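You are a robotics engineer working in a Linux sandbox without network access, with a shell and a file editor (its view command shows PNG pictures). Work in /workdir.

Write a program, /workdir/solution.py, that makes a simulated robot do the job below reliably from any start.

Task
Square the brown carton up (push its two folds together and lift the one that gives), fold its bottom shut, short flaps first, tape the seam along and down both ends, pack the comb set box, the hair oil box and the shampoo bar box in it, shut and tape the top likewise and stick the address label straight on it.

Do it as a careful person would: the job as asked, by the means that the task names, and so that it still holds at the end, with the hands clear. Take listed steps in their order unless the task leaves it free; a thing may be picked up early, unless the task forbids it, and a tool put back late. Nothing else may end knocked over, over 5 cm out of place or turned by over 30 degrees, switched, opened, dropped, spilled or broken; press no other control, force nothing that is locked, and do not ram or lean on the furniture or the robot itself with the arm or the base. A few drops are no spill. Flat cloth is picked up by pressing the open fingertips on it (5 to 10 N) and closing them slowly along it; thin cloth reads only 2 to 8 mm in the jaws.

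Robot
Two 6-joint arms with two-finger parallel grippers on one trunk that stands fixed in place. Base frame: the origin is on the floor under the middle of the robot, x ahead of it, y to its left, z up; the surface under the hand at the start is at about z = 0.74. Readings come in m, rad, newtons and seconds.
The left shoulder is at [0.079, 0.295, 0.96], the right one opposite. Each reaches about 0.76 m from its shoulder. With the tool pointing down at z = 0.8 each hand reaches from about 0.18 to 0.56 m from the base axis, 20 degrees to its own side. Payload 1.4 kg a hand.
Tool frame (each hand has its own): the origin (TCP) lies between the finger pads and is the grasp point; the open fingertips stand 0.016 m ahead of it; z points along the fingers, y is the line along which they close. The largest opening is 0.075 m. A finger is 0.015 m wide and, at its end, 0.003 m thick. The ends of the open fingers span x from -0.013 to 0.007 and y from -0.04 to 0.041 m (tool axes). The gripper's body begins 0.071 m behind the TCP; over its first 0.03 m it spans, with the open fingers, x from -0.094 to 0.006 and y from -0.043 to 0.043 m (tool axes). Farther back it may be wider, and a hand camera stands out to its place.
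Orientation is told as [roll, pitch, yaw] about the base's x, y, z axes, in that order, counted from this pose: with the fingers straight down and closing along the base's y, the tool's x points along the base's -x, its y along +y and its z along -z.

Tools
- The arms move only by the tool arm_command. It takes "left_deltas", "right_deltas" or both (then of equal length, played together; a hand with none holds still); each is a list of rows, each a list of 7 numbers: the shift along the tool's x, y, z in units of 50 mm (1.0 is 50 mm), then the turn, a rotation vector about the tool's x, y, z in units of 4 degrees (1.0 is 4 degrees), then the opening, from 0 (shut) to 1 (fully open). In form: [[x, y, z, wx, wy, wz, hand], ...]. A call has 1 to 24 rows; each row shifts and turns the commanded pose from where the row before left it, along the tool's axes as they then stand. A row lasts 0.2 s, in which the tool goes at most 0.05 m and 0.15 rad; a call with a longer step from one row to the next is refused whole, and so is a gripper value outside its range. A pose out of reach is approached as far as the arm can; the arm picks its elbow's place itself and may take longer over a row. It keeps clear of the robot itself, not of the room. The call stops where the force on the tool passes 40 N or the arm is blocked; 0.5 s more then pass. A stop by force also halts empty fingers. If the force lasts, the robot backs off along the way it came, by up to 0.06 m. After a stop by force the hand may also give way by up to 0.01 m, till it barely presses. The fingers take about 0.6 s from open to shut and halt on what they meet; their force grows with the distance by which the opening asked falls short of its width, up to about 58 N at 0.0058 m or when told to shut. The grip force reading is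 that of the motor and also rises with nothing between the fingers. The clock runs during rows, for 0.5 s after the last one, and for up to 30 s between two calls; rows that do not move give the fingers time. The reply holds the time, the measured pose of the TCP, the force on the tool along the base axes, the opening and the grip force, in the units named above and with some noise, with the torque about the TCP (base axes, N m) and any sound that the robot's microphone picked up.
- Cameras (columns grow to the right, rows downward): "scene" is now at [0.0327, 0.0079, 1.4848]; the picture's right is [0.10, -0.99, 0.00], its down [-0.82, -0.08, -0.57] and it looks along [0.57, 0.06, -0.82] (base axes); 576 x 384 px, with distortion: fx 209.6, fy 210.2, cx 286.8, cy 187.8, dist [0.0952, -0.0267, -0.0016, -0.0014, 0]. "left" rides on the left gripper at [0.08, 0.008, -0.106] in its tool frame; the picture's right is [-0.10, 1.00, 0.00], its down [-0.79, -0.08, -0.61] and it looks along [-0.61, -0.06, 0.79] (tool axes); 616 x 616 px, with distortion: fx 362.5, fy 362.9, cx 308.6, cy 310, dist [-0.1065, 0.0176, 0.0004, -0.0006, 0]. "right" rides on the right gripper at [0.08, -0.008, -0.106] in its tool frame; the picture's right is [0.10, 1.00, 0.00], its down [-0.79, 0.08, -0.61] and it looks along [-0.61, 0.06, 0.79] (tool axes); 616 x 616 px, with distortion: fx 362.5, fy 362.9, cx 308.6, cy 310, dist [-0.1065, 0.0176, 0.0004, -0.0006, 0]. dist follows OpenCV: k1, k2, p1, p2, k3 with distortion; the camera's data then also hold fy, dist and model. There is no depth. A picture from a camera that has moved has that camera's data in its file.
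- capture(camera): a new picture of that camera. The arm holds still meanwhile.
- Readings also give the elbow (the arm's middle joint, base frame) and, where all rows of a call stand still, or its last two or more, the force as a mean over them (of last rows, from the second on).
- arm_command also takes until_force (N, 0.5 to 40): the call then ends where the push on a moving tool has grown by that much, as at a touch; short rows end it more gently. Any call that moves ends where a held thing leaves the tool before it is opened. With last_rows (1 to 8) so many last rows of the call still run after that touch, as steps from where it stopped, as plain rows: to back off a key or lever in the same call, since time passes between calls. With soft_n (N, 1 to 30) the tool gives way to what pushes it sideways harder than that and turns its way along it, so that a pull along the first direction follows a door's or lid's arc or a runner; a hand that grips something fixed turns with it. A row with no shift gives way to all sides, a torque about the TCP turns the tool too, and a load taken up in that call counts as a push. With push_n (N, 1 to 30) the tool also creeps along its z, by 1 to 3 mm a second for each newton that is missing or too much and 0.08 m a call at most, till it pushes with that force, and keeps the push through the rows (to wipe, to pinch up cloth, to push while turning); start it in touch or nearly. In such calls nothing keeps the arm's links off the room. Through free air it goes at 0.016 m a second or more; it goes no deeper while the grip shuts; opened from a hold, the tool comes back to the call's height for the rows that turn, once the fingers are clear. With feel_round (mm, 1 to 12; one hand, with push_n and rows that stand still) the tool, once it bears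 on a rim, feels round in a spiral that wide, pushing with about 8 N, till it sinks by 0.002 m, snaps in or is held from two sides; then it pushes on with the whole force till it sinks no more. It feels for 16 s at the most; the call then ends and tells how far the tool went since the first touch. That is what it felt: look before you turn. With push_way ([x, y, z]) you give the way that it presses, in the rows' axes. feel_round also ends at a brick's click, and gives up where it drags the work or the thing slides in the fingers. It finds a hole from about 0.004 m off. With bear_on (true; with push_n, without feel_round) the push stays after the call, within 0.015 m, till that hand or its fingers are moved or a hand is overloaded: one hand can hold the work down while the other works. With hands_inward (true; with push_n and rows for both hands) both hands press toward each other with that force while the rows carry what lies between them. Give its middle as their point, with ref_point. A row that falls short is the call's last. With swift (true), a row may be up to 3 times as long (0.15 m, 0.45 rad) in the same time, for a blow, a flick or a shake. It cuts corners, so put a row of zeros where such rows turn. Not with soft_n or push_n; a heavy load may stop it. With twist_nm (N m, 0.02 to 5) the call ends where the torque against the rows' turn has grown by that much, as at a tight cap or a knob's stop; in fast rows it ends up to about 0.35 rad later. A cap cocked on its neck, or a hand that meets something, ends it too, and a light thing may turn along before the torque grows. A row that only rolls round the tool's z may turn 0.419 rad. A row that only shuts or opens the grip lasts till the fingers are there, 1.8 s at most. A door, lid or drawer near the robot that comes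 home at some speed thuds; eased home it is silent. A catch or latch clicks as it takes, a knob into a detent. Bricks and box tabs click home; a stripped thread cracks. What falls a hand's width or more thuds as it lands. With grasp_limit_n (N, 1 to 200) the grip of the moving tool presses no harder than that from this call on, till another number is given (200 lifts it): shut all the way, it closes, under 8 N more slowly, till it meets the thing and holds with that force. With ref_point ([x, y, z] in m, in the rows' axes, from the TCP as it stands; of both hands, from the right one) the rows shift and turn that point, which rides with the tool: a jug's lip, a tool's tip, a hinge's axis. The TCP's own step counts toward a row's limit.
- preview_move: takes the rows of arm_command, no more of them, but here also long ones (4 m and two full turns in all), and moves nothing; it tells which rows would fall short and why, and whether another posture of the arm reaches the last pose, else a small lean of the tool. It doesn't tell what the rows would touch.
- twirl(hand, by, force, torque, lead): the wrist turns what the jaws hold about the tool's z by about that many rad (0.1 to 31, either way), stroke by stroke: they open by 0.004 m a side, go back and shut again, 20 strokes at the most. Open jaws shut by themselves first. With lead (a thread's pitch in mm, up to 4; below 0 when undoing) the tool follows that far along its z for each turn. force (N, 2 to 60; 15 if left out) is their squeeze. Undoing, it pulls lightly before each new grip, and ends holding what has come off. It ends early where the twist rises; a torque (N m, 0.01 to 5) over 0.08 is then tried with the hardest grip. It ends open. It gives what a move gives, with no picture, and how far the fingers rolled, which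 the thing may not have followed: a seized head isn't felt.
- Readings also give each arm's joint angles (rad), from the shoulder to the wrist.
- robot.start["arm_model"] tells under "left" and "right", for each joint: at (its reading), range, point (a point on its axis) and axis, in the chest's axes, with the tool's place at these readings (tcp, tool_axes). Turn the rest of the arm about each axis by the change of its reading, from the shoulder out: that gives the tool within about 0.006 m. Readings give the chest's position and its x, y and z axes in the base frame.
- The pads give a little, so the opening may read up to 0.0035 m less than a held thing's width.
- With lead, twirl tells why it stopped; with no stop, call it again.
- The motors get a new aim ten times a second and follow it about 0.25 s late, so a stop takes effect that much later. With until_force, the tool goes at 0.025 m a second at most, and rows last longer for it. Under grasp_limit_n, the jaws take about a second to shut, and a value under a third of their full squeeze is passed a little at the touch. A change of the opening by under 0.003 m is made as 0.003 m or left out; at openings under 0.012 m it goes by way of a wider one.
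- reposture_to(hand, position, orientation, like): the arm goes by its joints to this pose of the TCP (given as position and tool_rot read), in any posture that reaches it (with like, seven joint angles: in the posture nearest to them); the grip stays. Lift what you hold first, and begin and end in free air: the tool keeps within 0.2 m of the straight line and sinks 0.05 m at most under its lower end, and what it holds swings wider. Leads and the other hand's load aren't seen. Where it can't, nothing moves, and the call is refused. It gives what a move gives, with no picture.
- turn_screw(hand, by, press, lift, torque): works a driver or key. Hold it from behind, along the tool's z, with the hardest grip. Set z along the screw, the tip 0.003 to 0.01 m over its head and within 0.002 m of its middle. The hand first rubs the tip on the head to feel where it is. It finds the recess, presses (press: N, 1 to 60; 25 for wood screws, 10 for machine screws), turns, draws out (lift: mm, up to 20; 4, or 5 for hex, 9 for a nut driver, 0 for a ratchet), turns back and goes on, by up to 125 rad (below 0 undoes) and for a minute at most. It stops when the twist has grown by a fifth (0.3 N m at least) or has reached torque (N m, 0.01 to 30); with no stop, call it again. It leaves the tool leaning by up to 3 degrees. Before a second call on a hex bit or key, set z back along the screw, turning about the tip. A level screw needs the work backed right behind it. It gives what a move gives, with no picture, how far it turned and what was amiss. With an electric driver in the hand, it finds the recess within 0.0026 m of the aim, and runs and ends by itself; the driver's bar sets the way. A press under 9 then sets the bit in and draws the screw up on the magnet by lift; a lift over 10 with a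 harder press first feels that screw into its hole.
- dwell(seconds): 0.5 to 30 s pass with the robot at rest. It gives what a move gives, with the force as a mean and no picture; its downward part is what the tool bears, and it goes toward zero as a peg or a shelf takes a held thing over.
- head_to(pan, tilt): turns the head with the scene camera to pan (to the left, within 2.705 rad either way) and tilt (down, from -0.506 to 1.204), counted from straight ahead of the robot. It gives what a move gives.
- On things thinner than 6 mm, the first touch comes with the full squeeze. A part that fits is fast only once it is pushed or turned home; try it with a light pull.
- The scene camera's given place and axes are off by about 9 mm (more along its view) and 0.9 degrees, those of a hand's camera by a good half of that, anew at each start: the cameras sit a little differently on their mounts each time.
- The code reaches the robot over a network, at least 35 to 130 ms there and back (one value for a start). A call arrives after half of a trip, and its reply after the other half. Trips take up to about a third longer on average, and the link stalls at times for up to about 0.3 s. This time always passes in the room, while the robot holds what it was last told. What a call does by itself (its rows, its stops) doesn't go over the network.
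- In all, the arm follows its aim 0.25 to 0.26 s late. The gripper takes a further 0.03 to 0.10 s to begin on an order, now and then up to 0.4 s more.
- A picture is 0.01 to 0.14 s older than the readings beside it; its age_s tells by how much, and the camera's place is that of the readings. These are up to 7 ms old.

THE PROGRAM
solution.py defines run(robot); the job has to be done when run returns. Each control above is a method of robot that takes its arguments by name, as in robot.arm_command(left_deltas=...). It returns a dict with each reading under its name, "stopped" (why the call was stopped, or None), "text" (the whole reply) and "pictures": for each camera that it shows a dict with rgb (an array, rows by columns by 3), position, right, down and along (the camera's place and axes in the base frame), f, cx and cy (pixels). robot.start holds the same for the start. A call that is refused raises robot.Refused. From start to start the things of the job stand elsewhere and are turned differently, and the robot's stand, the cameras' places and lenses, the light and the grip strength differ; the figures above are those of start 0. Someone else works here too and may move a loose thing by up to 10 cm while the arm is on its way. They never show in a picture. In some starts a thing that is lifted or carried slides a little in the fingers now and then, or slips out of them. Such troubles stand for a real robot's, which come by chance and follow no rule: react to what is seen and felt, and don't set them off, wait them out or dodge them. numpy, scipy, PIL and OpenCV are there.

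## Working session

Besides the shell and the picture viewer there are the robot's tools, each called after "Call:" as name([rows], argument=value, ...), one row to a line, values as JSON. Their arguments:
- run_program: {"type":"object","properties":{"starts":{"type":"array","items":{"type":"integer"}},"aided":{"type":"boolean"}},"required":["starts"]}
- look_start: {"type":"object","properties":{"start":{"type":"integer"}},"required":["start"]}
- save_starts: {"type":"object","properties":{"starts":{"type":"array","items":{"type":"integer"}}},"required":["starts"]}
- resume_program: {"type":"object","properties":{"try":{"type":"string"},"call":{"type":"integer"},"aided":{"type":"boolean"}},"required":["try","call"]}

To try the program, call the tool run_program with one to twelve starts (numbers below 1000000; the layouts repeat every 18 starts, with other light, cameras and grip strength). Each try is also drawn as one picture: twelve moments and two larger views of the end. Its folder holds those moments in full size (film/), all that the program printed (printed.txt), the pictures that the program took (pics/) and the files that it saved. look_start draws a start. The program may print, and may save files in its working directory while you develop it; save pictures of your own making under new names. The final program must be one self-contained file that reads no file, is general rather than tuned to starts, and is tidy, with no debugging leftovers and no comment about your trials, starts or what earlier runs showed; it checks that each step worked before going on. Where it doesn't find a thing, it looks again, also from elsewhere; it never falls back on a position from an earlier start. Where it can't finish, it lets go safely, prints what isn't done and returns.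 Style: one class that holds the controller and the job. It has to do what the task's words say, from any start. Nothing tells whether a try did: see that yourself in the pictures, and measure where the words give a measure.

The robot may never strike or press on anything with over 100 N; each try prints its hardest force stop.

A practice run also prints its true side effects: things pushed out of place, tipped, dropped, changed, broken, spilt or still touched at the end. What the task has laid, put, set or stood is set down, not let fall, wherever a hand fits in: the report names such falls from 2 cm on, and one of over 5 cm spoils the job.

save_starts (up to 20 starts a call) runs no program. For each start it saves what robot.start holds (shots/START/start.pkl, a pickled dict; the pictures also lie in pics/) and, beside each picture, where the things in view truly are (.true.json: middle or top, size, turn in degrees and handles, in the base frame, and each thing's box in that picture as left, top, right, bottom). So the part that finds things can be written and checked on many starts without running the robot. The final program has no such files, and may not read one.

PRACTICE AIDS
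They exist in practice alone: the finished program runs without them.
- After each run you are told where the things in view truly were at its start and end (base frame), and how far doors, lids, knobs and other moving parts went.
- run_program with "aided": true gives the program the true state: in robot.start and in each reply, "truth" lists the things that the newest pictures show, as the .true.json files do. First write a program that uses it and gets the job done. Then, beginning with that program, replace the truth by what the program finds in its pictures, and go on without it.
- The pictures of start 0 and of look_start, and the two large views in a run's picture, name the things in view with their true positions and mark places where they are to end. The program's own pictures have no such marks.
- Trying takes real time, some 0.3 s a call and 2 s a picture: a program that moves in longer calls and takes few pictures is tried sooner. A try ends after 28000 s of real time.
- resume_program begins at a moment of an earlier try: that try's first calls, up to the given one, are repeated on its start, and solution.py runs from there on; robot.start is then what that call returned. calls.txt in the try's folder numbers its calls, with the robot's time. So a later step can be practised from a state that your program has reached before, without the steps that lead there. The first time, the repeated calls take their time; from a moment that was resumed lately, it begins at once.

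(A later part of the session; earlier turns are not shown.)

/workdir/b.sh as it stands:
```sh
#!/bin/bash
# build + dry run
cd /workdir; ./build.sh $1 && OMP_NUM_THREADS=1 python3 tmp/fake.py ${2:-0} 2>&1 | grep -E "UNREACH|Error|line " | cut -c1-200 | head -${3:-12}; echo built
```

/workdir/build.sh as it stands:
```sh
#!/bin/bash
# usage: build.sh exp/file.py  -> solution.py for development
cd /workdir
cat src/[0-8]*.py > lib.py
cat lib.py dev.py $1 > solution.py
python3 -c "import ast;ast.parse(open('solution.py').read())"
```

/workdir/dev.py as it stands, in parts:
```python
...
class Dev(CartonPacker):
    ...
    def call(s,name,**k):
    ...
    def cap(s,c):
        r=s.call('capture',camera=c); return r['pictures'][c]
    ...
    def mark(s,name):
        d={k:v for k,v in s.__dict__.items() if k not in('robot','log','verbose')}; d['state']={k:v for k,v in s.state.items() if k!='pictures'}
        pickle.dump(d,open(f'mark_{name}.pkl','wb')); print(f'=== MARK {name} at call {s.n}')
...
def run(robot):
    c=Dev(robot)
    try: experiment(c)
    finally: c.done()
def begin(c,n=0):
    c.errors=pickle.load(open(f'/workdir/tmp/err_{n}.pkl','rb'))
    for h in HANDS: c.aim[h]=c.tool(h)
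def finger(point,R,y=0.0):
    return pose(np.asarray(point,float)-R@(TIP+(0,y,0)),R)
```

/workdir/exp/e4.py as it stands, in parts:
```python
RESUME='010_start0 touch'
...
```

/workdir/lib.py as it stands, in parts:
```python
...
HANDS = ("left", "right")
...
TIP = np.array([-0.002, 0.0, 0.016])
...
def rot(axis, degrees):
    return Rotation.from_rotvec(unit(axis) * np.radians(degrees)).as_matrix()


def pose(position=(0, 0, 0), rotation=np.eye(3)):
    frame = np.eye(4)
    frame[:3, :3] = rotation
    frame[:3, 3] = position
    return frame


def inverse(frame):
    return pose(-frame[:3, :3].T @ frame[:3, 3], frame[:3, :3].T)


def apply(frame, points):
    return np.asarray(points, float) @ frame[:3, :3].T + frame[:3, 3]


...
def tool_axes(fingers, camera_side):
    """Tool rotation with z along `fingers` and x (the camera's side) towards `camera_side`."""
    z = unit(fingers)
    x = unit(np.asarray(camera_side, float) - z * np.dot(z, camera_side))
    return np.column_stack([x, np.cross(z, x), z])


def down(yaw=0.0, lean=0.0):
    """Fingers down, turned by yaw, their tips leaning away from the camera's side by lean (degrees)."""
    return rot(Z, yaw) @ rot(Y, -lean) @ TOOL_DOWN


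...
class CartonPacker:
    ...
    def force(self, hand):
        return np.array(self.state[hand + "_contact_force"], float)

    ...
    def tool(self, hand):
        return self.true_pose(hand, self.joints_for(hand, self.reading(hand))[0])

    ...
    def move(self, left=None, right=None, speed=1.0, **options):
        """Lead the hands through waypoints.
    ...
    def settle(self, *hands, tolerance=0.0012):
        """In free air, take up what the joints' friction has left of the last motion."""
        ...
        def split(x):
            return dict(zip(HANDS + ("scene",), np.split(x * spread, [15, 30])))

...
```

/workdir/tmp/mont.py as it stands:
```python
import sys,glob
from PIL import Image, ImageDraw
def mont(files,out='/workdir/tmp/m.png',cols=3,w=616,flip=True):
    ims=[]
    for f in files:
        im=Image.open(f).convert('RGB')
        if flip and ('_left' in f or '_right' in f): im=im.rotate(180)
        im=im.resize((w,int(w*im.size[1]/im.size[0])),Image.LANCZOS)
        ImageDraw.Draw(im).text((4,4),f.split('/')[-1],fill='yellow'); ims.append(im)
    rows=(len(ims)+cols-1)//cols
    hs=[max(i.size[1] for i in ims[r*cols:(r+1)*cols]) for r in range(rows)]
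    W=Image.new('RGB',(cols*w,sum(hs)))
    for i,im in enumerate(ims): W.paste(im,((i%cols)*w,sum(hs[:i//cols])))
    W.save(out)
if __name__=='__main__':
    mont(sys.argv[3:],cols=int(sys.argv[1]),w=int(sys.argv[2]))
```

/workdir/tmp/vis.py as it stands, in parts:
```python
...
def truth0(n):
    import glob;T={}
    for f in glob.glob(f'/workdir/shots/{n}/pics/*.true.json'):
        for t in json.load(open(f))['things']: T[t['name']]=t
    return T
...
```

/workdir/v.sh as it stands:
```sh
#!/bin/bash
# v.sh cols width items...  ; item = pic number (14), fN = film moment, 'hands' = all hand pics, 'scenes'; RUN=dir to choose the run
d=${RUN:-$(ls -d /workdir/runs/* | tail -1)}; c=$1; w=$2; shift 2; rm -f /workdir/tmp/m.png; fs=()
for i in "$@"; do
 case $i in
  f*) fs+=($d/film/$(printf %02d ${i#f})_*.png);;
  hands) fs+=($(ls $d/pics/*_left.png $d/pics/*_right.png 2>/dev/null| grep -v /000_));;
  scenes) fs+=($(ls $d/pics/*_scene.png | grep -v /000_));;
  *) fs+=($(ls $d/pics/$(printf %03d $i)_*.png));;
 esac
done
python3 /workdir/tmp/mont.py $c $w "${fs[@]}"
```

```bash
cd /workdir
cat > tmp/lay.py <<'EOF'
from vis import *
for n in range(18):
    T=truth0(n); t=T.get('brown carton')
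    if not t: print(n,'no carton',list(T)[:3]); continue
    C=pose(t['centre'],rot(Z,t['yaw']+90)); s=f"{n:2d} C {t['centre'][0]:.3f} {t['centre'][1]:.3f} {t['yaw']+90:4.0f} |"
    for k,a in(('comb set box','comb'),('hair oil box','oil'),('shampoo bar box','sham'),('address label','lab'),('red tape gun','gun'),('carton leaflet','leaf')):
        if k in T:
            p=apply(inverse(C),T[k]['centre']); s+=f" {a} {p[0]:.2f} {p[1]:.2f} {(T[k]['yaw']-t['yaw']+90)%180-90:3.0f}"
    print(s)
EOF
python3 tmp/lay.py 2>&1 | head -30
cat > exp/e5.py <<'EOF'
def experiment(c):
    begin(c); c.verbose=False
    C=pose((.486,-.035,.74),rot(Z,1))
    c.move(left=pose((.22,.22,1.0),down(0,10)))
    for y,yaw in((-.085,0),(-.085,40),(-.27,20)):
        c.move(right=C@finger((-.06,y,.12),down(yaw,42)))
        c.move(right=C@finger((-.06,y,.028),down(yaw,42)));c.cap('right')
        c.move(right=C@finger((-.06,y,.12),down(yaw,42)))
    c.move(right=C@finger((-.07,-.05,.03),down(0,5)));c.cap('right')
    c.move(right=C@finger((-.07,-.05,.15),down(0,5)))
    c.move(right=pose((.2,-.45,1.0),down(0,10)))
    c.move(left=C@finger((-.07,.09,.15),down(-20,42)))
    c.move(left=C@finger((-.07,.09,.045),down(-20,42)));c.cap('left')
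EOF
./b.sh exp/e5.py
```

```text
 0 C 0.486 -0.035    1 | comb -0.12 0.23  -2 oil -0.05 0.22  -6 sham 0.03 0.21  -1 lab 0.12 0.23   8
 1 C 0.380 0.006    3 | comb -0.05 0.23  -2 oil 0.01 0.21   1 sham 0.10 0.20 -12 lab 0.19 0.21  -7 gun 0.04 -0.36  89
 2 C 0.424 -0.039   12 | comb -0.04 0.25 -10 oil 0.06 0.26 -10 sham 0.14 0.24   0 lab 0.23 0.25 -13 gun -0.03 -0.35  83
3 no carton ['comb set box', 'brown carton inside', 'hair oil box']
 4 C 0.445 0.288   57 | comb -0.08 0.21 -12 oil 0.01 0.27 -12 sham 0.09 0.23 -33 lab 0.19 0.22   1
 5 C 0.456 -0.070   -8 | comb -0.18 0.21   4 oil -0.12 0.25  10 sham -0.05 0.23   9 lab 0.07 0.26  -2
 6 C 0.488 0.012    8 | comb -0.08 0.28  -2 oil 0.03 0.23   1 sham 0.10 0.20 -13 lab 0.21 0.23 -22
 7 C 0.488 -0.050   -5 | comb -0.13 0.31   5 oil -0.03 0.26   7 sham 0.05 0.22  22 lab 0.14 0.25   5 gun 0.07 -0.37  89
 8 C 0.366 0.101    4 | comb -0.09 0.26  -6 oil -0.01 0.21  -7 sham 0.07 0.18  -6 lab 0.15 0.18  -2 gun -0.01 -0.43  70
 9 C 0.423 -0.051    5 | comb -0.12 0.26  17 oil -0.03 0.23   3 sham 0.06 0.23 -21 lab 0.16 0.24 -20 gun -0.01 -0.36 -81
10 C 0.337 -0.001   -5 | comb -0.13 0.24   2 oil -0.02 0.32 -30 sham 0.02 0.18   5 lab 0.14 0.24   4 gun 0.08 -0.39 -57
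11 C 0.366 -0.064  -10 | comb -0.18 0.27   1 oil -0.08 0.23   9 sham 0.00 0.24  11 lab 0.10 0.29 -12 gun 0.08 -0.36 -73
12 C 0.490 0.000   -9 | comb -0.18 0.20  21 oil -0.10 0.24   9 sham -0.03 0.26  -2 lab 0.08 0.26  20 gun 0.03 -0.37 -72
13 C 0.305 -0.059   -1 | comb -0.11 0.25  -5 oil -0.03 0.23   7 sham 0.05 0.26   6 lab 0.15 0.24  24 gun 0.03 -0.37 -90
14 no carton ['comb set box', 'brown carton inside', 'hair oil box']
15 C 0.347 0.016   10 | comb -0.06 0.24  -4 oil 0.02 0.24 -17 sham 0.10 0.20 -19 lab 0.20 0.20 -10 gun -0.03 -0.36  77
16 C 0.432 -0.041    8 | comb -0.10 0.23 -11 oil 0.01 0.17  77 sham 0.05 0.25  25 lab 0.16 0.20 -11 gun -0.04 -0.40  71
17 C 0.388 -0.263  -32 | comb -0.05 0.36 -24 oil 0.01 0.23  -9 sham 0.08 0.18 -29 lab 0.19 0.24 -16 gun -0.07 -0.40  88 leaf 0.35 -0.19 -30
built
```

Call:
run_program(starts=[0], aided=true)

```text
start 0: the program ran to its end; ended at 24 s after 20 calls; force stops 0; side effects: none; picture: runs/013_start0/film.png
truly, at the start (base frame, m): brown carton middle [0.486, -0.035, 0.742], turned -89.0 degrees; comb set box middle [0.358, 0.193, 0.753], turned -91.0 degrees; brown carton inside top [0.441, -0.036, 0.828], turned -89.0 degrees; hair oil box middle [0.429, 0.188, 0.76], turned -95.0 degrees; shampoo bar box middle [0.516, 0.18, 0.756], turned -90.0 degrees; address label middle [0.606, 0.202, 0.815], turned -81.0 degrees; brown carton left bottom flap middle [0.395, -0.002, 0.749], turned to 0.0 degrees (shut 90.0, open 0.0); brown carton front bottom flap middle [0.392, -0.037, 0.742], turned to 0.0 degrees (shut 90.0, open 0.0); brown carton back bottom flap middle [0.396, -0.207, 0.752], turned to 0.0 degrees (shut 90.0, open 0.0); brown carton left wall middle [0.485, 0.0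, 0.749], turned to 2.0 degrees (shut 90.0, open 0.0); brown carton back wall middle [0.489, -0.205, 0.752], turned to 178.0 degrees (shut 90.0, open 0.0); label feeder middle [0.632, 0.206, 0.777], turned -81.0 degrees; brown carton left top flap middle [0.575, 0.002, 0.749], turned to 0.0 degrees (shut 90.0, open 0.0); brown carton front top flap middle [0.58, -0.033, 0.742], turned to 0.0 degrees (shut 90.0, open 0.0); brown carton back top flap middle [0.583, -0.203, 0.752], turned to 0.0 degrees (shut 90.0, open 0.0)
truly, at the end (base frame, m): brown carton middle [0.486, -0.035, 0.742], turned -89.0 degrees; comb set box middle [0.358, 0.193, 0.753], turned -91.0 degrees; brown carton inside top [0.441, -0.036, 0.828], turned -89.0 degrees; hair oil box middle [0.429, 0.188, 0.76], turned -95.0 degrees; shampoo bar box middle [0.516, 0.18, 0.756], turned -90.0 degrees; address label middle [0.606, 0.202, 0.815], turned -81.0 degrees; brown carton left bottom flap middle [0.395, -0.002, 0.749], turned to 0.0 degrees (shut 90.0, open 0.0); brown carton front bottom flap middle [0.392, -0.037, 0.742], turned to 0.0 degrees (shut 90.0, open 0.0); brown carton left wall middle [0.485, 0.0, 0.749], turned to 2.0 degrees (shut 90.0, open 0.0); brown carton left top flap middle [0.575, 0.002, 0.749], turned to 0.0 degrees (shut 90.0, open 0.0); brown carton front top flap middle [0.58, -0.033, 0.742], turned to 0.0 degrees (shut 90.0, open 0.0); brown carton back bottom flap middle [0.396, -0.207, 0.752], turned to 0.0 degrees (shut 90.0, open 0.0); label feeder middle [0.632, 0.206, 0.777], turned -81.0 degrees; brown carton back wall middle [0.489, -0.205, 0.752], turned to 178.0 degrees (shut 90.0, open 0.0); brown carton right bottom flap middle [0.4, -0.242, 0.745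], turned to -0.0 degrees (shut 90.0, open 0.0); brown carton right wall middle [0.49, -0.24, 0.745], turned to 2.0 degrees (shut 90.0, open 0.0)
truly, parts that move: brown carton left bottom flap turns from 90 (shut) to 0 (open) degrees: 0 at the start, 0 to 0 on the way, 0 at the end; brown carton front bottom flap turns from 90 (shut) to 0 (open) degrees: 0 at the start, 0 to 0 on the way, 0 at the end; brown carton back bottom flap turns from 90 (shut) to 0 (open) degrees: 0 at the start, 0 to 0 on the way, 0 at the end; brown carton left wall turns from 90 (shut) to 0 (open) degrees: 2 at the start, 2 to 2 on the way, 2 at the end; brown carton back wall turns from 90 (shut) to 0 (open) degrees: 178 at the start, 178 to 178 on the way, 178 at the end; brown carton left top flap turns from 90 (shut) to 0 (open) degrees: 0 at the start, 0 to 0 on the way, 0 at the end; brown carton front top flap turns from 90 (shut) to 0 (open) degrees: 0 at the start, 0 to 0 on the way, 0 at the end; brown carton back top flap turns from 90 (shut) to 0 (open) degrees: 0 at the start, 0 to 0 on the way, 0 at the end
```

```bash
cd /workdir && ./v.sh 3 616 hands
```

```text
(no output)
```

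View /workdir/tmp/m.png

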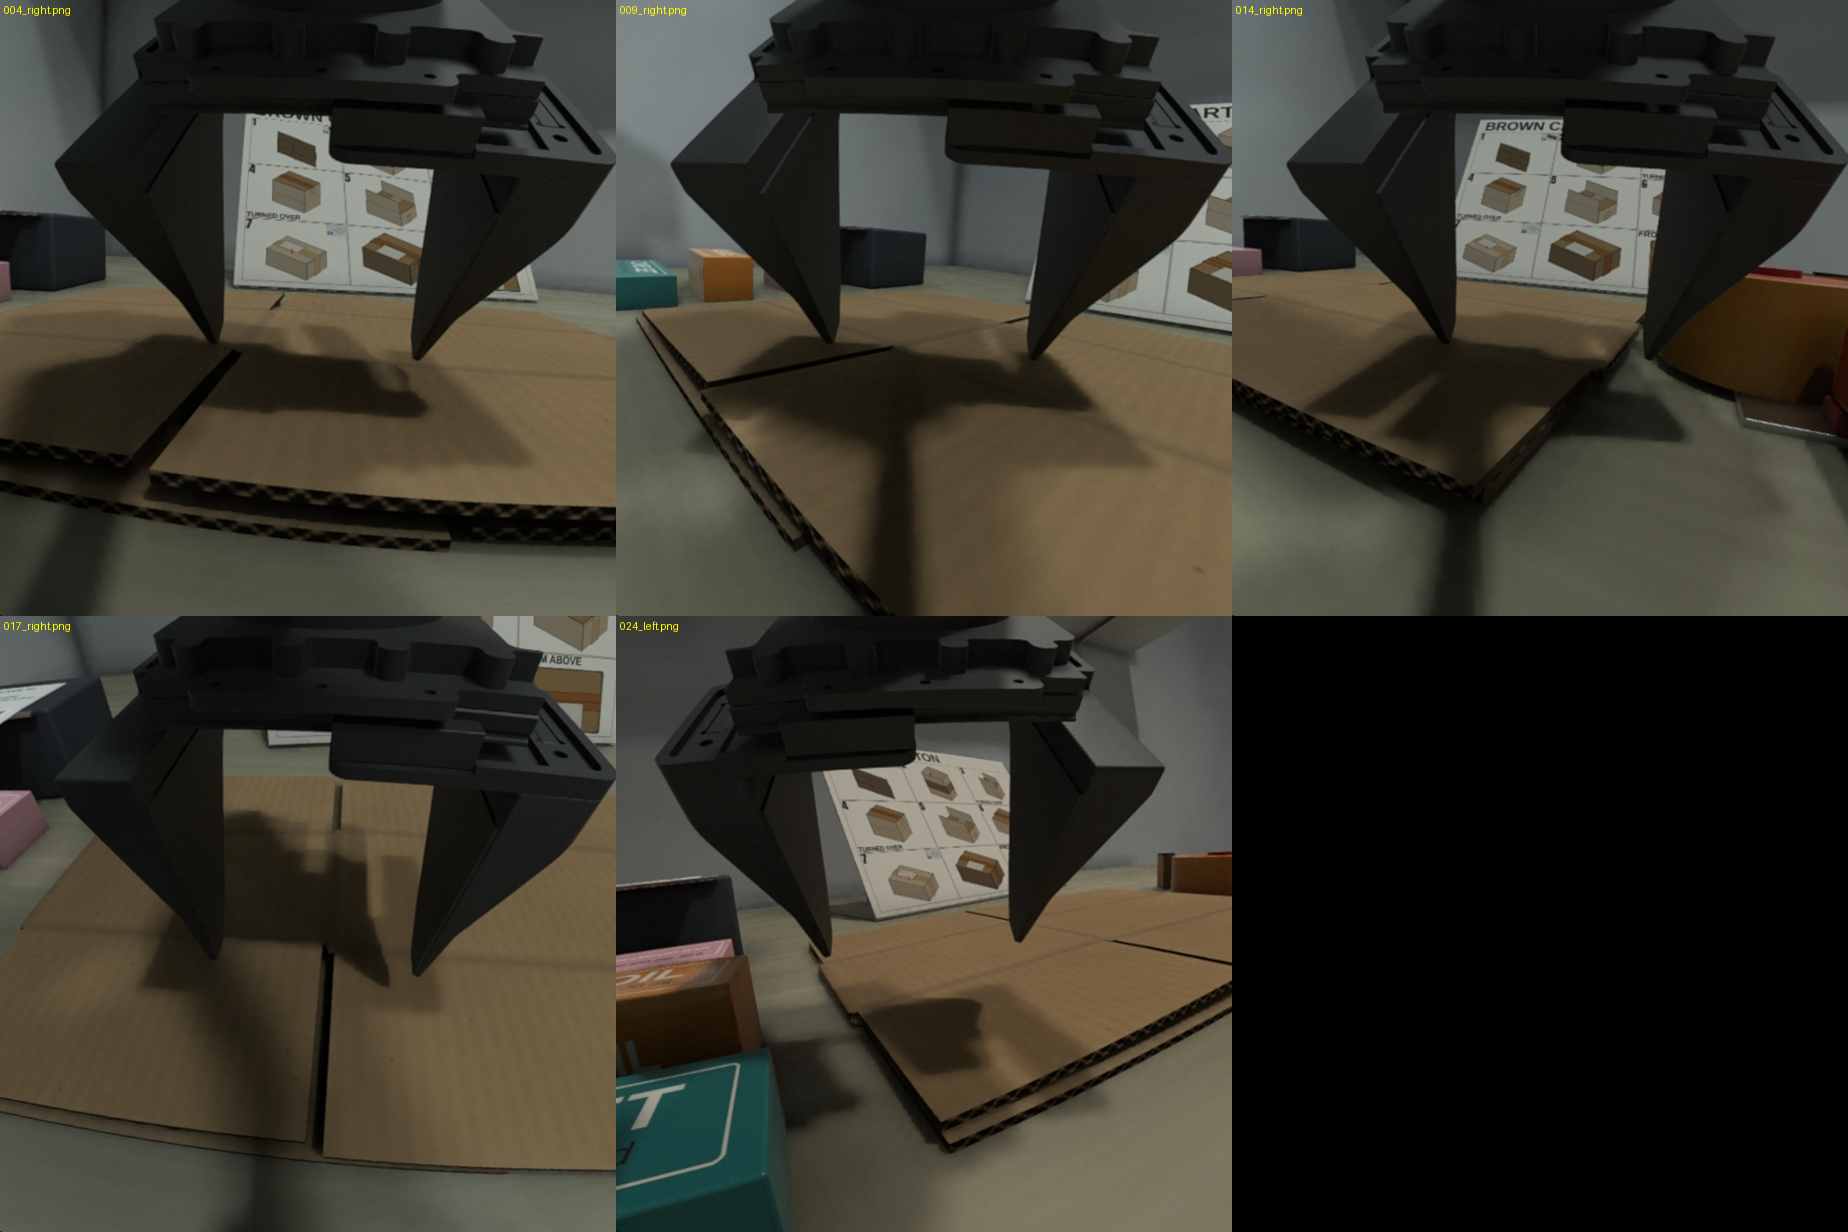

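```bash
cd /workdir && cat >> dev.py <<'EOF'
def angles(c,cam='scene'):
    if cam: c.cap(cam)
    t=c.truth; s=' '.join(sorted(f"{''.join(w[0] for w in n.split()[2:4])}={v['now']:.1f}" for n,v in t.items() if 'now' in v))
    b=t.get('brown carton',{})
    return f"{s} C={b.get('centre')} yaw={b.get('yaw')} tilt={b.get('tilt')}"
EOF
cat > exp/e5.py <<'EOF'
def experiment(c):
    begin(c); c.verbose=False
    C=pose((.486,-.035,.74),rot(Z,1)); Xc=C[:3,0]
    R=tool_axes(rot(Z,10)@rot(Y,35)@X,(0,-1,0)); sg=1 if R[2,1]<0 else -1
    def P(x,z,y=-.085): return C@finger((x,y,z),R,sg*.039)
    def show(tag=''):
        print(tag,'tip',apply(inverse(C)@c.tool('right'),TIP+(0,sg*.039,0)).round(4),c.force('right'),angles(c))
    c.move(left=(C@finger((0,.10,.08),down(0,20)),0.))
    c.move(right=[C@finger((-.12,-.15,.2),down(10,30)),P(-.15,.08)])
    c.move(left=C@finger((0,.10,.012),down(0,20)),right=P(-.15,.02));c.settle('right')
    c.move(left=(C@finger((0,.10,.008),down(0,20)),-8*Z),right=P(-.15,.006),speed=.3);c.settle('right');show();c.cap('right')
    c.mark('pre')
    for x in(-.14,-.13,-.115,-.09,-.06):
        c.move(right=P(x,.005),speed=.2);show(x)
        if x in(-.14,-.13,-.09):c.cap('right')
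    c.cap('right');c.mark('in')
EOF
./b.sh exp/e5.py
```

```text
built
```

Call:
run_program(starts=[0], aided=true)

```text
start 0: the program ran to its end; ended at 20 s after 25 calls; force stops 0; side effects: post carton left is still touched; post carton front bottom is still touched; picture: runs/014_start0/film.png
truly, at the start (base frame, m): brown carton middle [0.486, -0.035, 0.742], turned -89.0 degrees; comb set box middle [0.358, 0.193, 0.753], turned -91.0 degrees; brown carton inside top [0.441, -0.036, 0.828], turned -89.0 degrees; hair oil box middle [0.429, 0.188, 0.76], turned -95.0 degrees; shampoo bar box middle [0.516, 0.18, 0.756], turned -90.0 degrees; address label middle [0.606, 0.202, 0.815], turned -81.0 degrees; brown carton left bottom flap middle [0.395, -0.002, 0.749], turned to 0.0 degrees (shut 90.0, open 0.0); brown carton front bottom flap middle [0.392, -0.037, 0.742], turned to 0.0 degrees (shut 90.0, open 0.0); brown carton back bottom flap middle [0.396, -0.207, 0.752], turned to 0.0 degrees (shut 90.0, open 0.0); brown carton left wall middle [0.485, 0.0, 0.749], turned to 2.0 degrees (shut 90.0, open 0.0); brown carton back wall middle [0.489, -0.205, 0.752], turned to 178.0 degrees (shut 90.0, open 0.0); label feeder middle [0.632, 0.206, 0.777], turned -81.0 degrees; brown carton left top flap middle [0.575, 0.002, 0.749], turned to 0.0 degrees (shut 90.0, open 0.0); brown carton front top flap middle [0.58, -0.033, 0.742], turned to 0.0 degrees (shut 90.0, open 0.0); brown carton back top flap middle [0.583, -0.203, 0.752], turned to 0.0 degrees (shut 90.0, open 0.0)
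truly, at the end (base frame, m): brown carton middle [0.53, -0.016, 0.742], turned -69.0 degrees; comb set box middle [0.358, 0.193, 0.753], turned -91.0 degrees; brown carton inside top [0.488, -0.032, 0.828], turned -69.0 degrees; hair oil box middle [0.429, 0.188, 0.76], turned -95.0 degrees; shampoo bar box middle [0.516, 0.18, 0.756], turned -90.0 degrees; address label middle [0.606, 0.202, 0.815], turned -81.0 degrees; brown carton left wall middle [0.517, 0.017, 0.749], turned to 2.0 degrees (shut 90.0, open 0.0); brown carton front bottom flap middle [0.442, -0.05, 0.742], turned to -0.0 degrees (shut 90.0, open 0.0); brown carton left bottom flap middle [0.433, -0.016, 0.749], turned to 0.0 degrees (shut 90.0, open 0.0); brown carton back bottom flap middle [0.504, -0.209, 0.752], turned to 0.0 degrees (shut 90.0, open 0.0); brown carton left top flap middle [0.601, 0.049, 0.749], turned to 0.0 degrees (shut 90.0, open 0.0); brown carton front top flap middle [0.617, 0.018, 0.742], turned to 0.0 degrees (shut 90.0, open 0.0); brown carton right bottom flap middle [0.521, -0.24, 0.745], turned to -0.0 degrees (shut 90.0, open 0.0); brown carton back wall middle [0.592, -0.174, 0.752], turned to 178.0 degrees (shut 90.0, open 0.0); label feeder middle [0.632, 0.206, 0.777], turned -81.0 degrees; brown carton back top flap middle [0.679, -0.14, 0.752], turned to -0.1 degrees (shut 90.0, open 0.0)
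truly, parts that move: brown carton left bottom flap turns from 90 (shut) to 0 (open) degrees: 0 at the start, 0 to 0 on the way, 0 at the end; brown carton front bottom flap turns from 90 (shut) to 0 (open) degrees: 0 at the start, 0 to 0 on the way, -0 at the end; brown carton back bottom flap turns from 90 (shut) to 0 (open) degrees: 0 at the start, 0 to 0 on the way, 0 at the end; brown carton left wall turns from 90 (shut) to 0 (open) degrees: 2 at the start, 2 to 2 on the way, 2 at the end; brown carton back wall turns from 90 (shut) to 0 (open) degrees: 178 at the start, 178 to 178 on the way, 178 at the end; brown carton left top flap turns from 90 (shut) to 0 (open) degrees: 0 at the start, 0 to 0 on the way, 0 at the end; brown carton front top flap turns from 90 (shut) to 0 (open) degrees: 0 at the start, 0 to 0 on the way, 0 at the end; brown carton back top flap turns from 90 (shut) to 0 (open) degrees: 0 at the start, -0.1 to 0 on the way, -0.1 at the end
 tip [-0.1501 -0.0847  0.0059] [-0.1  0.2  0.7] bb=0.0 bt=0.0 bw=178.0 fb=0.0 ft=0.0 lb=0.0 lt=0.0 lw=2.0 C=[0.486, -0.035, 0.742] yaw=-89.0 tilt=0
=== MARK pre at call 11
-0.14 tip [-0.1389 -0.0836  0.0063] [-3.  -2.2  5. ] bb=0.0 bt=0.0 bw=178.0 fb=-0.0 ft=0.0 lb=0.0 lt=0.0 lw=2.0 rb=-0.0 C=[0.486, -0.035, 0.742] yaw=-89.0 tilt=0
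-0.13 tip [-0.1308 -0.0859  0.0062] [-4.9  0.   4.2] bb=0.0 bt=0.0 bw=178.0 fb=-0.0 ft=0.0 lb=0.0 lt=0.0 lw=2.0 rb=-0.0 C=[0.49, -0.033, 0.742] yaw=-87.0 tilt=0
-0.115 tip [-0.1165 -0.0896  0.0059] [-6.4 -3.3  6. ] bb=0.0 bt=0.0 bw=178.0 fb=-0.0 ft=0.0 lb=0.0 lt=0.0 lw=2.0 rb=-0.0 C=[0.499, -0.03, 0.742] yaw=-83.0 tilt=0
-0.09 tip [-0.0919 -0.09    0.0055] [-5.4 -1.6  6.1] bb=0.0 bt=0.0 bw=178.0 fb=-0.0 ft=0.0 lb=0.0 lt=0.0 lw=2.0 rb=-0.0 C=[0.513, -0.024, 0.742] yaw=-77.0 tilt=0
-0.06 tip [-0.0651 -0.0895  0.0045] [-8.8 -2.7  7.3] bb=0.0 bt=-0.1 bw=178.0 fb=-0.0 ft=0.0 lb=0.0 lt=0.0 lw=2.0 rb=-0.0 C=[0.53, -0.016, 0.742] yaw=-69.0 tilt=0
=== MARK in at call 25
```

```bash
cd /workdir && ./v.sh 3 616 hands
```

```text
(no output)
```

View /workdir/tmp/m.png

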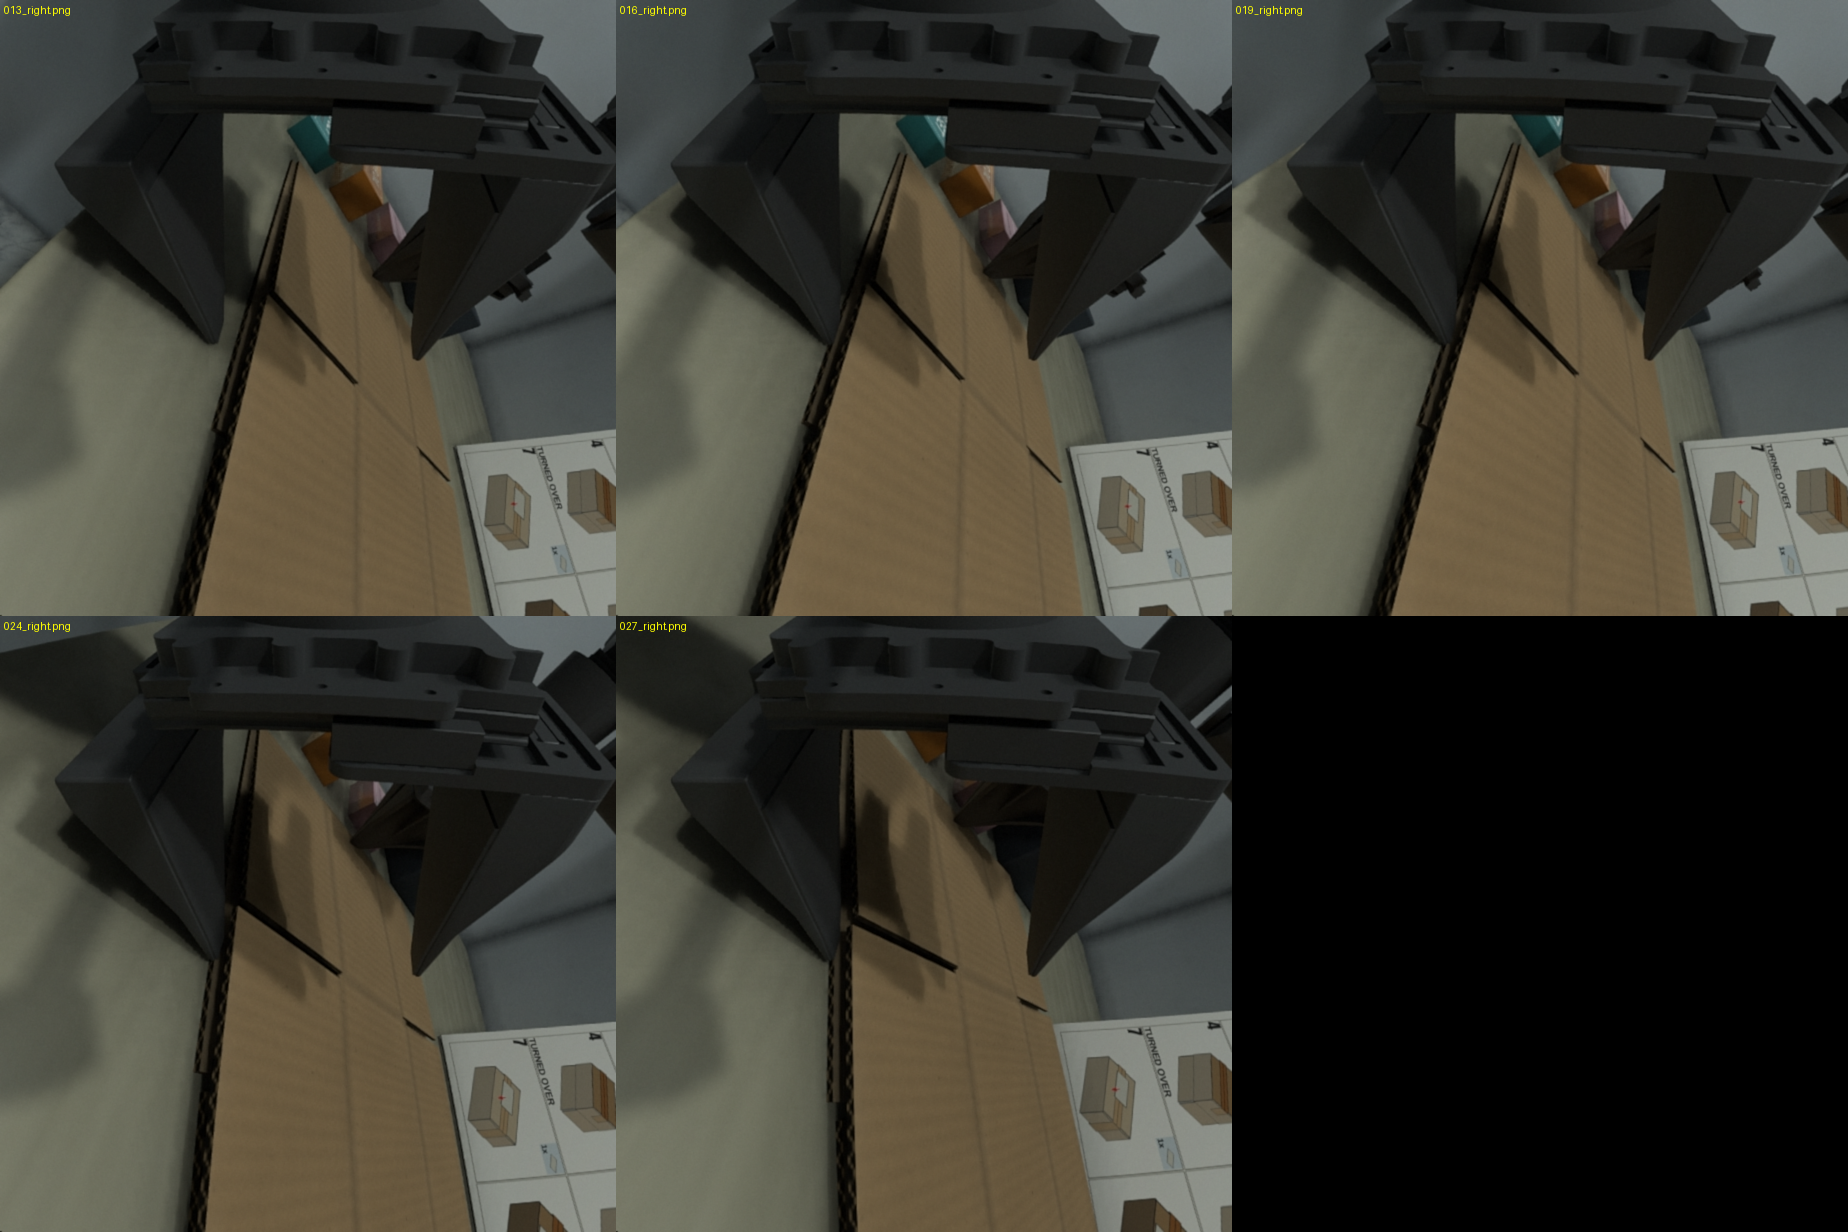

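```bash
cd /workdir && python3 - <<'EOF'
s=open('exp/e5.py').read()
s=s.replace("(C@finger((0,.10,.08),down(0,20)),0.)","(C@finger((0,.07,.08),down(0,20)),.075)").replace("(0,.10,","(0,.07,").replace("-8*Z","-10*Z")
s=s.replace("P(-.15,.006)","P(-.15,.0095)").replace("P(x,.005)","P(x,.009)")
open('exp/e5.py','w').write(s)
EOF
./b.sh exp/e5.py
```

```text
built
```

Call:
run_program(starts=[0], aided=true)

```text
start 0: the program ran to its end; ended at 23 s after 28 calls; force stops 0; side effects: post carton left is still touched; post carton back bottom is still touched; post carton front bottom is still touched; picture: runs/015_start0/film.png
truly, at the start (base frame, m): brown carton middle [0.486, -0.035, 0.742], turned -89.0 degrees; comb set box middle [0.358, 0.193, 0.753], turned -91.0 degrees; brown carton inside top [0.441, -0.036, 0.828], turned -89.0 degrees; hair oil box middle [0.429, 0.188, 0.76], turned -95.0 degrees; shampoo bar box middle [0.516, 0.18, 0.756], turned -90.0 degrees; address label middle [0.606, 0.202, 0.815], turned -81.0 degrees; brown carton left bottom flap middle [0.395, -0.002, 0.749], turned to 0.0 degrees (shut 90.0, open 0.0); brown carton front bottom flap middle [0.392, -0.037, 0.742], turned to 0.0 degrees (shut 90.0, open 0.0); brown carton back bottom flap middle [0.396, -0.207, 0.752], turned to 0.0 degrees (shut 90.0, open 0.0); brown carton left wall middle [0.485, 0.0, 0.749], turned to 2.0 degrees (shut 90.0, open 0.0); brown carton back wall middle [0.489, -0.205, 0.752], turned to 178.0 degrees (shut 90.0, open 0.0); label feeder middle [0.632, 0.206, 0.777], turned -81.0 degrees; brown carton left top flap middle [0.575, 0.002, 0.749], turned to 0.0 degrees (shut 90.0, open 0.0); brown carton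 front top flap middle [0.58, -0.033, 0.742], turned to 0.0 degrees (shut 90.0, open 0.0); brown carton back top flap middle [0.583, -0.203, 0.752], turned to 0.0 degrees (shut 90.0, open 0.0)
truly, at the end (base frame, m): brown carton middle [0.522, -0.024, 0.742], turned -76.0 degrees; comb set box middle [0.358, 0.193, 0.753], turned -91.0 degrees; brown carton inside top [0.479, -0.035, 0.828], turned -76.0 degrees; hair oil box middle [0.429, 0.188, 0.76], turned -95.0 degrees; shampoo bar box middle [0.516, 0.18, 0.756], turned -90.0 degrees; address label middle [0.606, 0.202, 0.815], turned -81.0 degrees; brown carton left wall middle [0.513, 0.01, 0.749], turned to 2.0 degrees (shut 90.0, open 0.0); brown carton left bottom flap middle [0.426, -0.013, 0.749], turned to 0.0 degrees (shut 90.0, open 0.0); brown carton front bottom flap middle [0.431, -0.048, 0.742], turned to -0.0 degrees (shut 90.0, open 0.0); brown carton back bottom flap middle [0.473, -0.212, 0.754], turned to -3.1 degrees (shut 90.0, open 0.0); brown carton left top flap middle [0.601, 0.032, 0.749], turned to 0.0 degrees (shut 90.0, open 0.0); brown carton front top flap middle [0.613, -0.001, 0.742], turned to 0.0 degrees (shut 90.0, open 0.0); brown carton right bottom flap middle [0.486, -0.245, 0.745], turned to -0.0 degrees (shut 90.0, open 0.0); brown carton back wall middle [0.564, -0.189, 0.752], turned to 178.0 degrees (shut 90.0, open 0.0); label feeder middle [0.632, 0.206, 0.777], turned -81.0 degrees; brown carton back top flap middle [0.655, -0.166, 0.752], turned to 0.0 degrees (shut 90.0, open 0.0)
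truly, parts that move: brown carton left bottom flap turns from 90 (shut) to 0 (open) degrees: 0 at the start, 0 to 0 on the way, 0 at the end; brown carton front bottom flap turns from 90 (shut) to 0 (open) degrees: 0 at the start, 0 to 0 on the way, -0 at the end; brown carton back bottom flap turns from 90 (shut) to 0 (open) degrees: 0 at the start, -3.1 to 0 on the way, -3.1 at the end; brown carton left wall turns from 90 (shut) to 0 (open) degrees: 2 at the start, 2 to 2 on the way, 2 at the end; brown carton back wall turns from 90 (shut) to 0 (open) degrees: 178 at the start, 178 to 178 on the way, 178 at the end; brown carton left top flap turns from 90 (shut) to 0 (open) degrees: 0 at the start, 0 to 0 on the way, 0 at the end; brown carton front top flap turns from 90 (shut) to 0 (open) degrees: 0 at the start, 0 to 0 on the way, 0 at the end; brown carton back top flap turns from 90 (shut) to 0 (open) degrees: 0 at the start, 0 to 0 on the way, 0 at the end
 tip [-0.1503 -0.0844  0.0101] [ 0.5 -1.  -3.5] bb=0.0 bt=0.0 bw=178.0 fb=0.0 ft=0.0 lb=0.0 lt=0.0 lw=2.0 C=[0.486, -0.035, 0.742] yaw=-89.0 tilt=0
=== MARK pre at call 14
-0.14 tip [-0.1403 -0.0847  0.0089] [-2.1 -0.7  2. ] bb=0.0 bt=0.0 bw=178.0 fb=0.0 ft=0.0 lb=0.0 lt=0.0 lw=2.0 rb=-0.0 C=[0.486, -0.035, 0.742] yaw=-89.0 tilt=0
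-0.13 tip [-0.1359 -0.0859  0.0067] [-6.8 -2.2  2.9] bb=0.0 bt=0.0 bw=178.0 fb=-0.0 ft=0.0 lb=0.0 lt=0.0 lw=2.0 rb=-0.0 C=[0.487, -0.035, 0.742] yaw=-88.0 tilt=0
-0.115 tip [-0.1228 -0.0908  0.0061] [-7.7 -2.8  7.2] bb=0.0 bt=0.0 bw=178.0 fb=-0.0 ft=0.0 lb=0.0 lt=0.0 lw=2.0 rb=-0.0 C=[0.495, -0.034, 0.742] yaw=-85.0 tilt=0
-0.09 tip [-0.0995 -0.0967  0.0055] [-9.7 -3.2  8.5] bb=0.0 bt=0.0 bw=178.0 fb=-0.0 ft=0.0 lb=0.0 lt=0.0 lw=2.0 rb=-0.0 C=[0.509, -0.029, 0.742] yaw=-80.0 tilt=0
-0.06 tip [-0.0709 -0.0972  0.0054] [-10.2  -3.7   7.4] bb=-3.1 bt=0.0 bw=178.0 fb=-0.0 ft=0.0 lb=0.0 lt=0.0 lw=2.0 rb=-0.0 C=[0.522, -0.024, 0.742] yaw=-76.0 tilt=0
=== MARK in at call 28
```

```bash
cd /workdir && cat > exp/e6.py <<'EOF'
RESUME='015_start0 pre'
def experiment(c):
    c.verbose=False
    C=pose((.486,-.035,.74),rot(Z,1)); Xc=C[:3,0]
    R=tool_axes(rot(Z,10)@rot(Y,35)@X,(0,-1,0)); sg=1 if R[2,1]<0 else -1
    def P(x,z,y=-.085): return C@finger((x,y,z),R,sg*.039)
    def show(tag=''):
        print(tag,'tip',apply(inverse(C)@c.tool('right'),TIP+(0,sg*.039,0)).round(4),c.force('right'),angles(c))
    c.move(right=P(-.14,.009),speed=.2)
    c.move(right=P(-.128,.009),speed=.2);show()
    c.mark('hook')
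    for a in(10,20,40,60,80):
        r=.076 if a<15 else .072
        c.move(right=P(-.051-r*np.cos(np.radians(a)),.009+r*np.sin(np.radians(a))),speed=.2);show(a)
        if a in(10,40,80):c.cap('right')
    c.move(right=P(-.13,.10),speed=.4);show('back')
    c.call('dwell',seconds=5);show('5s')
    c.mark('up');c.cap('right')
EOF
./b.sh exp/e6.py
```

```text
built
```

Call:
resume_program(try="015_start0", call=14, aided=true)

```text
start 0: the program ran to its end; ended at 32 s after 21 calls; force stops 0; side effects: post carton left is still touched; picture: runs/016_start0/film.png
truly, at the start (base frame, m): brown carton middle [0.486, -0.035, 0.742], turned -89.0 degrees; comb set box middle [0.358, 0.193, 0.753], turned -91.0 degrees; brown carton inside top [0.441, -0.036, 0.828], turned -89.0 degrees; hair oil box middle [0.429, 0.188, 0.76], turned -95.0 degrees; shampoo bar box middle [0.516, 0.18, 0.756], turned -90.0 degrees; address label middle [0.606, 0.202, 0.815], turned -81.0 degrees; brown carton left bottom flap middle [0.395, -0.002, 0.749], turned to 0.0 degrees (shut 90.0, open 0.0); brown carton front bottom flap middle [0.392, -0.037, 0.742], turned to 0.0 degrees (shut 90.0, open 0.0); brown carton back bottom flap middle [0.396, -0.207, 0.752], turned to 0.0 degrees (shut 90.0, open 0.0); brown carton left wall middle [0.485, 0.0, 0.749], turned to 2.0 degrees (shut 90.0, open 0.0); brown carton back wall middle [0.489, -0.205, 0.752], turned to 178.0 degrees (shut 90.0, open 0.0); label feeder middle [0.632, 0.206, 0.777], turned -81.0 degrees; brown carton left top flap middle [0.575, 0.002, 0.749], turned to 0.0 degrees (shut 90.0, open 0.0); brown carton front top flap middle [0.58, -0.033, 0.742], turned to 0.0 degrees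 (shut 90.0, open 0.0); brown carton back top flap middle [0.583, -0.203, 0.752], turned to 0.0 degrees (shut 90.0, open 0.0)
truly, at the end (base frame, m): brown carton middle [0.492, -0.037, 0.742], turned -86.0 degrees; comb set box middle [0.358, 0.193, 0.753], turned -91.0 degrees; brown carton inside top [0.448, -0.04, 0.828], turned -86.0 degrees; hair oil box middle [0.429, 0.188, 0.76], turned -95.0 degrees; shampoo bar box middle [0.516, 0.18, 0.756], turned -90.0 degrees; address label middle [0.606, 0.202, 0.815], turned -81.0 degrees; brown carton left wall middle [0.49, -0.002, 0.749], turned to 2.0 degrees (shut 90.0, open 0.0); brown carton left bottom flap middle [0.4, -0.008, 0.749], turned to 0.0 degrees (shut 90.0, open 0.0); brown carton left top flap middle [0.58, 0.004, 0.749], turned to -0.1 degrees (shut 90.0, open 0.0); brown carton front bottom flap middle [0.399, -0.044, 0.742], turned to 0.0 degrees (shut 90.0, open 0.0); brown carton front top flap middle [0.586, -0.03, 0.742], turned to 0.4 degrees (shut 90.0, open 0.0); brown carton back bottom flap middle [0.411, -0.213, 0.751], turned to 0.4 degrees (shut 90.0, open 0.0); brown carton back wall middle [0.504, -0.206, 0.752], turned to 178.0 degrees (shut 90.0, open 0.0); label feeder middle [0.632, 0.206, 0.777], turned -81.0 degrees; brown carton back top flap middle [0.598, -0.2, 0.752], turned to 0.0 degrees (shut 90.0, open 0.0); red tape gun middle [0.483, -0.404, 0.769], turned 2.0 degrees
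truly, parts that move: brown carton left bottom flap turns from 90 (shut) to 0 (open) degrees: 0 at the start, 0 to 0 on the way, 0 at the end; brown carton front bottom flap turns from 90 (shut) to 0 (open) degrees: 0 at the start, 0 to 0 on the way, 0 at the end; brown carton back bottom flap turns from 90 (shut) to 0 (open) degrees: 0 at the start, -8.4 to 0.4 on the way, 0.4 at the end; brown carton left wall turns from 90 (shut) to 0 (open) degrees: 2 at the start, 2 to 2 on the way, 2 at the end; brown carton back wall turns from 90 (shut) to 0 (open) degrees: 178 at the start, 178 to 178 on the way, 178 at the end; brown carton left top flap turns from 90 (shut) to 0 (open) degrees: 0 at the start, -0.1 to 0 on the way, -0.1 at the end; brown carton front top flap turns from 90 (shut) to 0 (open) degrees: 0 at the start, 0 to 0.4 on the way, 0.4 at the end; brown carton back top flap turns from 90 (shut) to 0 (open) degrees: 0 at the start, 0 to 0 on the way, 0 at the end
 tip [-0.1338 -0.0866  0.0072] [-7.5 -1.7  7.2] bb=0.0 bt=0.0 bw=178.0 fb=-0.0 ft=0.0 lb=0.0 lt=0.0 lw=2.0 rb=-0.0 C=[0.488, -0.035, 0.742] yaw=-88.0 tilt=0
=== MARK hook at call 17
10 tip [-0.1315 -0.0867  0.016 ] [ 0.2  0.4 -4.7] bb=-4.1 bt=0.0 bw=178.0 fb=0.0 ft=0.0 lb=0.0 lt=0.0 lw=2.0 rb=-0.0 C=[0.488, -0.035, 0.742] yaw=-88.0 tilt=0
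20 tip [-0.1306 -0.0868  0.0223] [-1.6 -0.3 -6.1] bb=-8.4 bt=0.0 bw=178.0 fb=0.0 ft=0.0 lb=0.0 lt=0.0 lw=2.0 rb=-0.0 C=[0.488, -0.035, 0.742] yaw=-88.0 tilt=0
40 tip [-0.1089 -0.0836  0.0525] [0.  0.1 0.3] bb=0.4 bt=-0.0 bw=178.0 fb=0.0 ft=0.4 lb=0.0 lt=-0.1 lw=2.0 rb=-0.1 C=[0.492, -0.037, 0.742] yaw=-86.0 tilt=0
60 tip [-0.0868 -0.0852  0.0719] [-0.8 -0.3 -3. ] bb=0.4 bt=0.0 bw=178.0 fb=0.0 ft=0.4 lb=0.0 lt=-0.1 lw=2.0 C=[0.492, -0.037, 0.742] yaw=-86.0 tilt=0
80 tip [-0.0634 -0.0853  0.0798] [-2.1 -1.4  1.7] bb=0.4 bt=0.0 bw=178.0 fb=0.0 ft=0.4 lb=0.0 lt=-0.1 lw=2.0 C=[0.492, -0.037, 0.742] yaw=-86.0 tilt=0
back tip [-0.131  -0.0858  0.099 ] [ 0.7 -1.   0.2] bb=0.4 bt=0.0 bw=178.0 fb=0.0 ft=0.4 lb=0.0 lt=-0.1 lw=2.0 C=[0.492, -0.037, 0.742] yaw=-86.0 tilt=0
5s tip [-0.1313 -0.0859  0.0991] [ 1.8  0.8 -1.6] bb=0.4 bt=0.0 bw=178.0 fb=0.0 ft=0.4 lb=0.0 lt=-0.1 lw=2.0 C=[0.492, -0.037, 0.742] yaw=-86.0 tilt=0
=== MARK up at call 34
```

```bash
cd /workdir && cat > exp/e7.py <<'EOF'
def experiment(c):
    begin(c); c.verbose=False
    C=pose((.486,-.035,.74),rot(Z,1)); Xc=C[:3,0]
    RL=tool_axes(rot(Z,-10)@rot(Y,48)@X,(0,1,0))
    def L(x,z,y=-.02): return C@finger((x,y,z),RL)
    def R(y,z,out=35,x=-.03): return C@finger((x,y,z),rot(X,out)@down(0,25),-.0385)
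    def show(tag=''):
        print(tag,'tips',apply(inverse(C)@c.tool('left'),TIP).round(4),apply(inverse(C)@c.tool('right'),TIP+(0,-.0385,0)).round(4),c.force('left'),c.force('right'),angles(c))
    c.move(right=[R(-.308,.12)])
    c.move(left=[(C@finger((-.12,.1,.2),down(-10,30)),0.),L(-.15,.08)])
    c.move(left=L(-.15,.009),right=R(-.308,.02));c.settle(*HANDS)
    c.move(left=L(-.131,.009),speed=.2);show('in');c.cap('left')
    c.move(left=(L(-.131,.005),-8*Z),right=R(-.308,.003),speed=.3);show('pin');c.cap('left')
    c.move(right=R(-.288,.003),speed=.2);show('touch')
    c.mark('pin')
    for a in (5,12,25,45,60,75,90):
        r=.16
        c.move(right=R(-.12-r*np.cos(np.radians(a)),r*np.sin(np.radians(a))),speed=.4);show(a)
        if a in(12,45,90):c.cap('left')
    c.cap('right')
    c.mark('sq')
EOF
./b.sh exp/e7.py
```

```text
built
```

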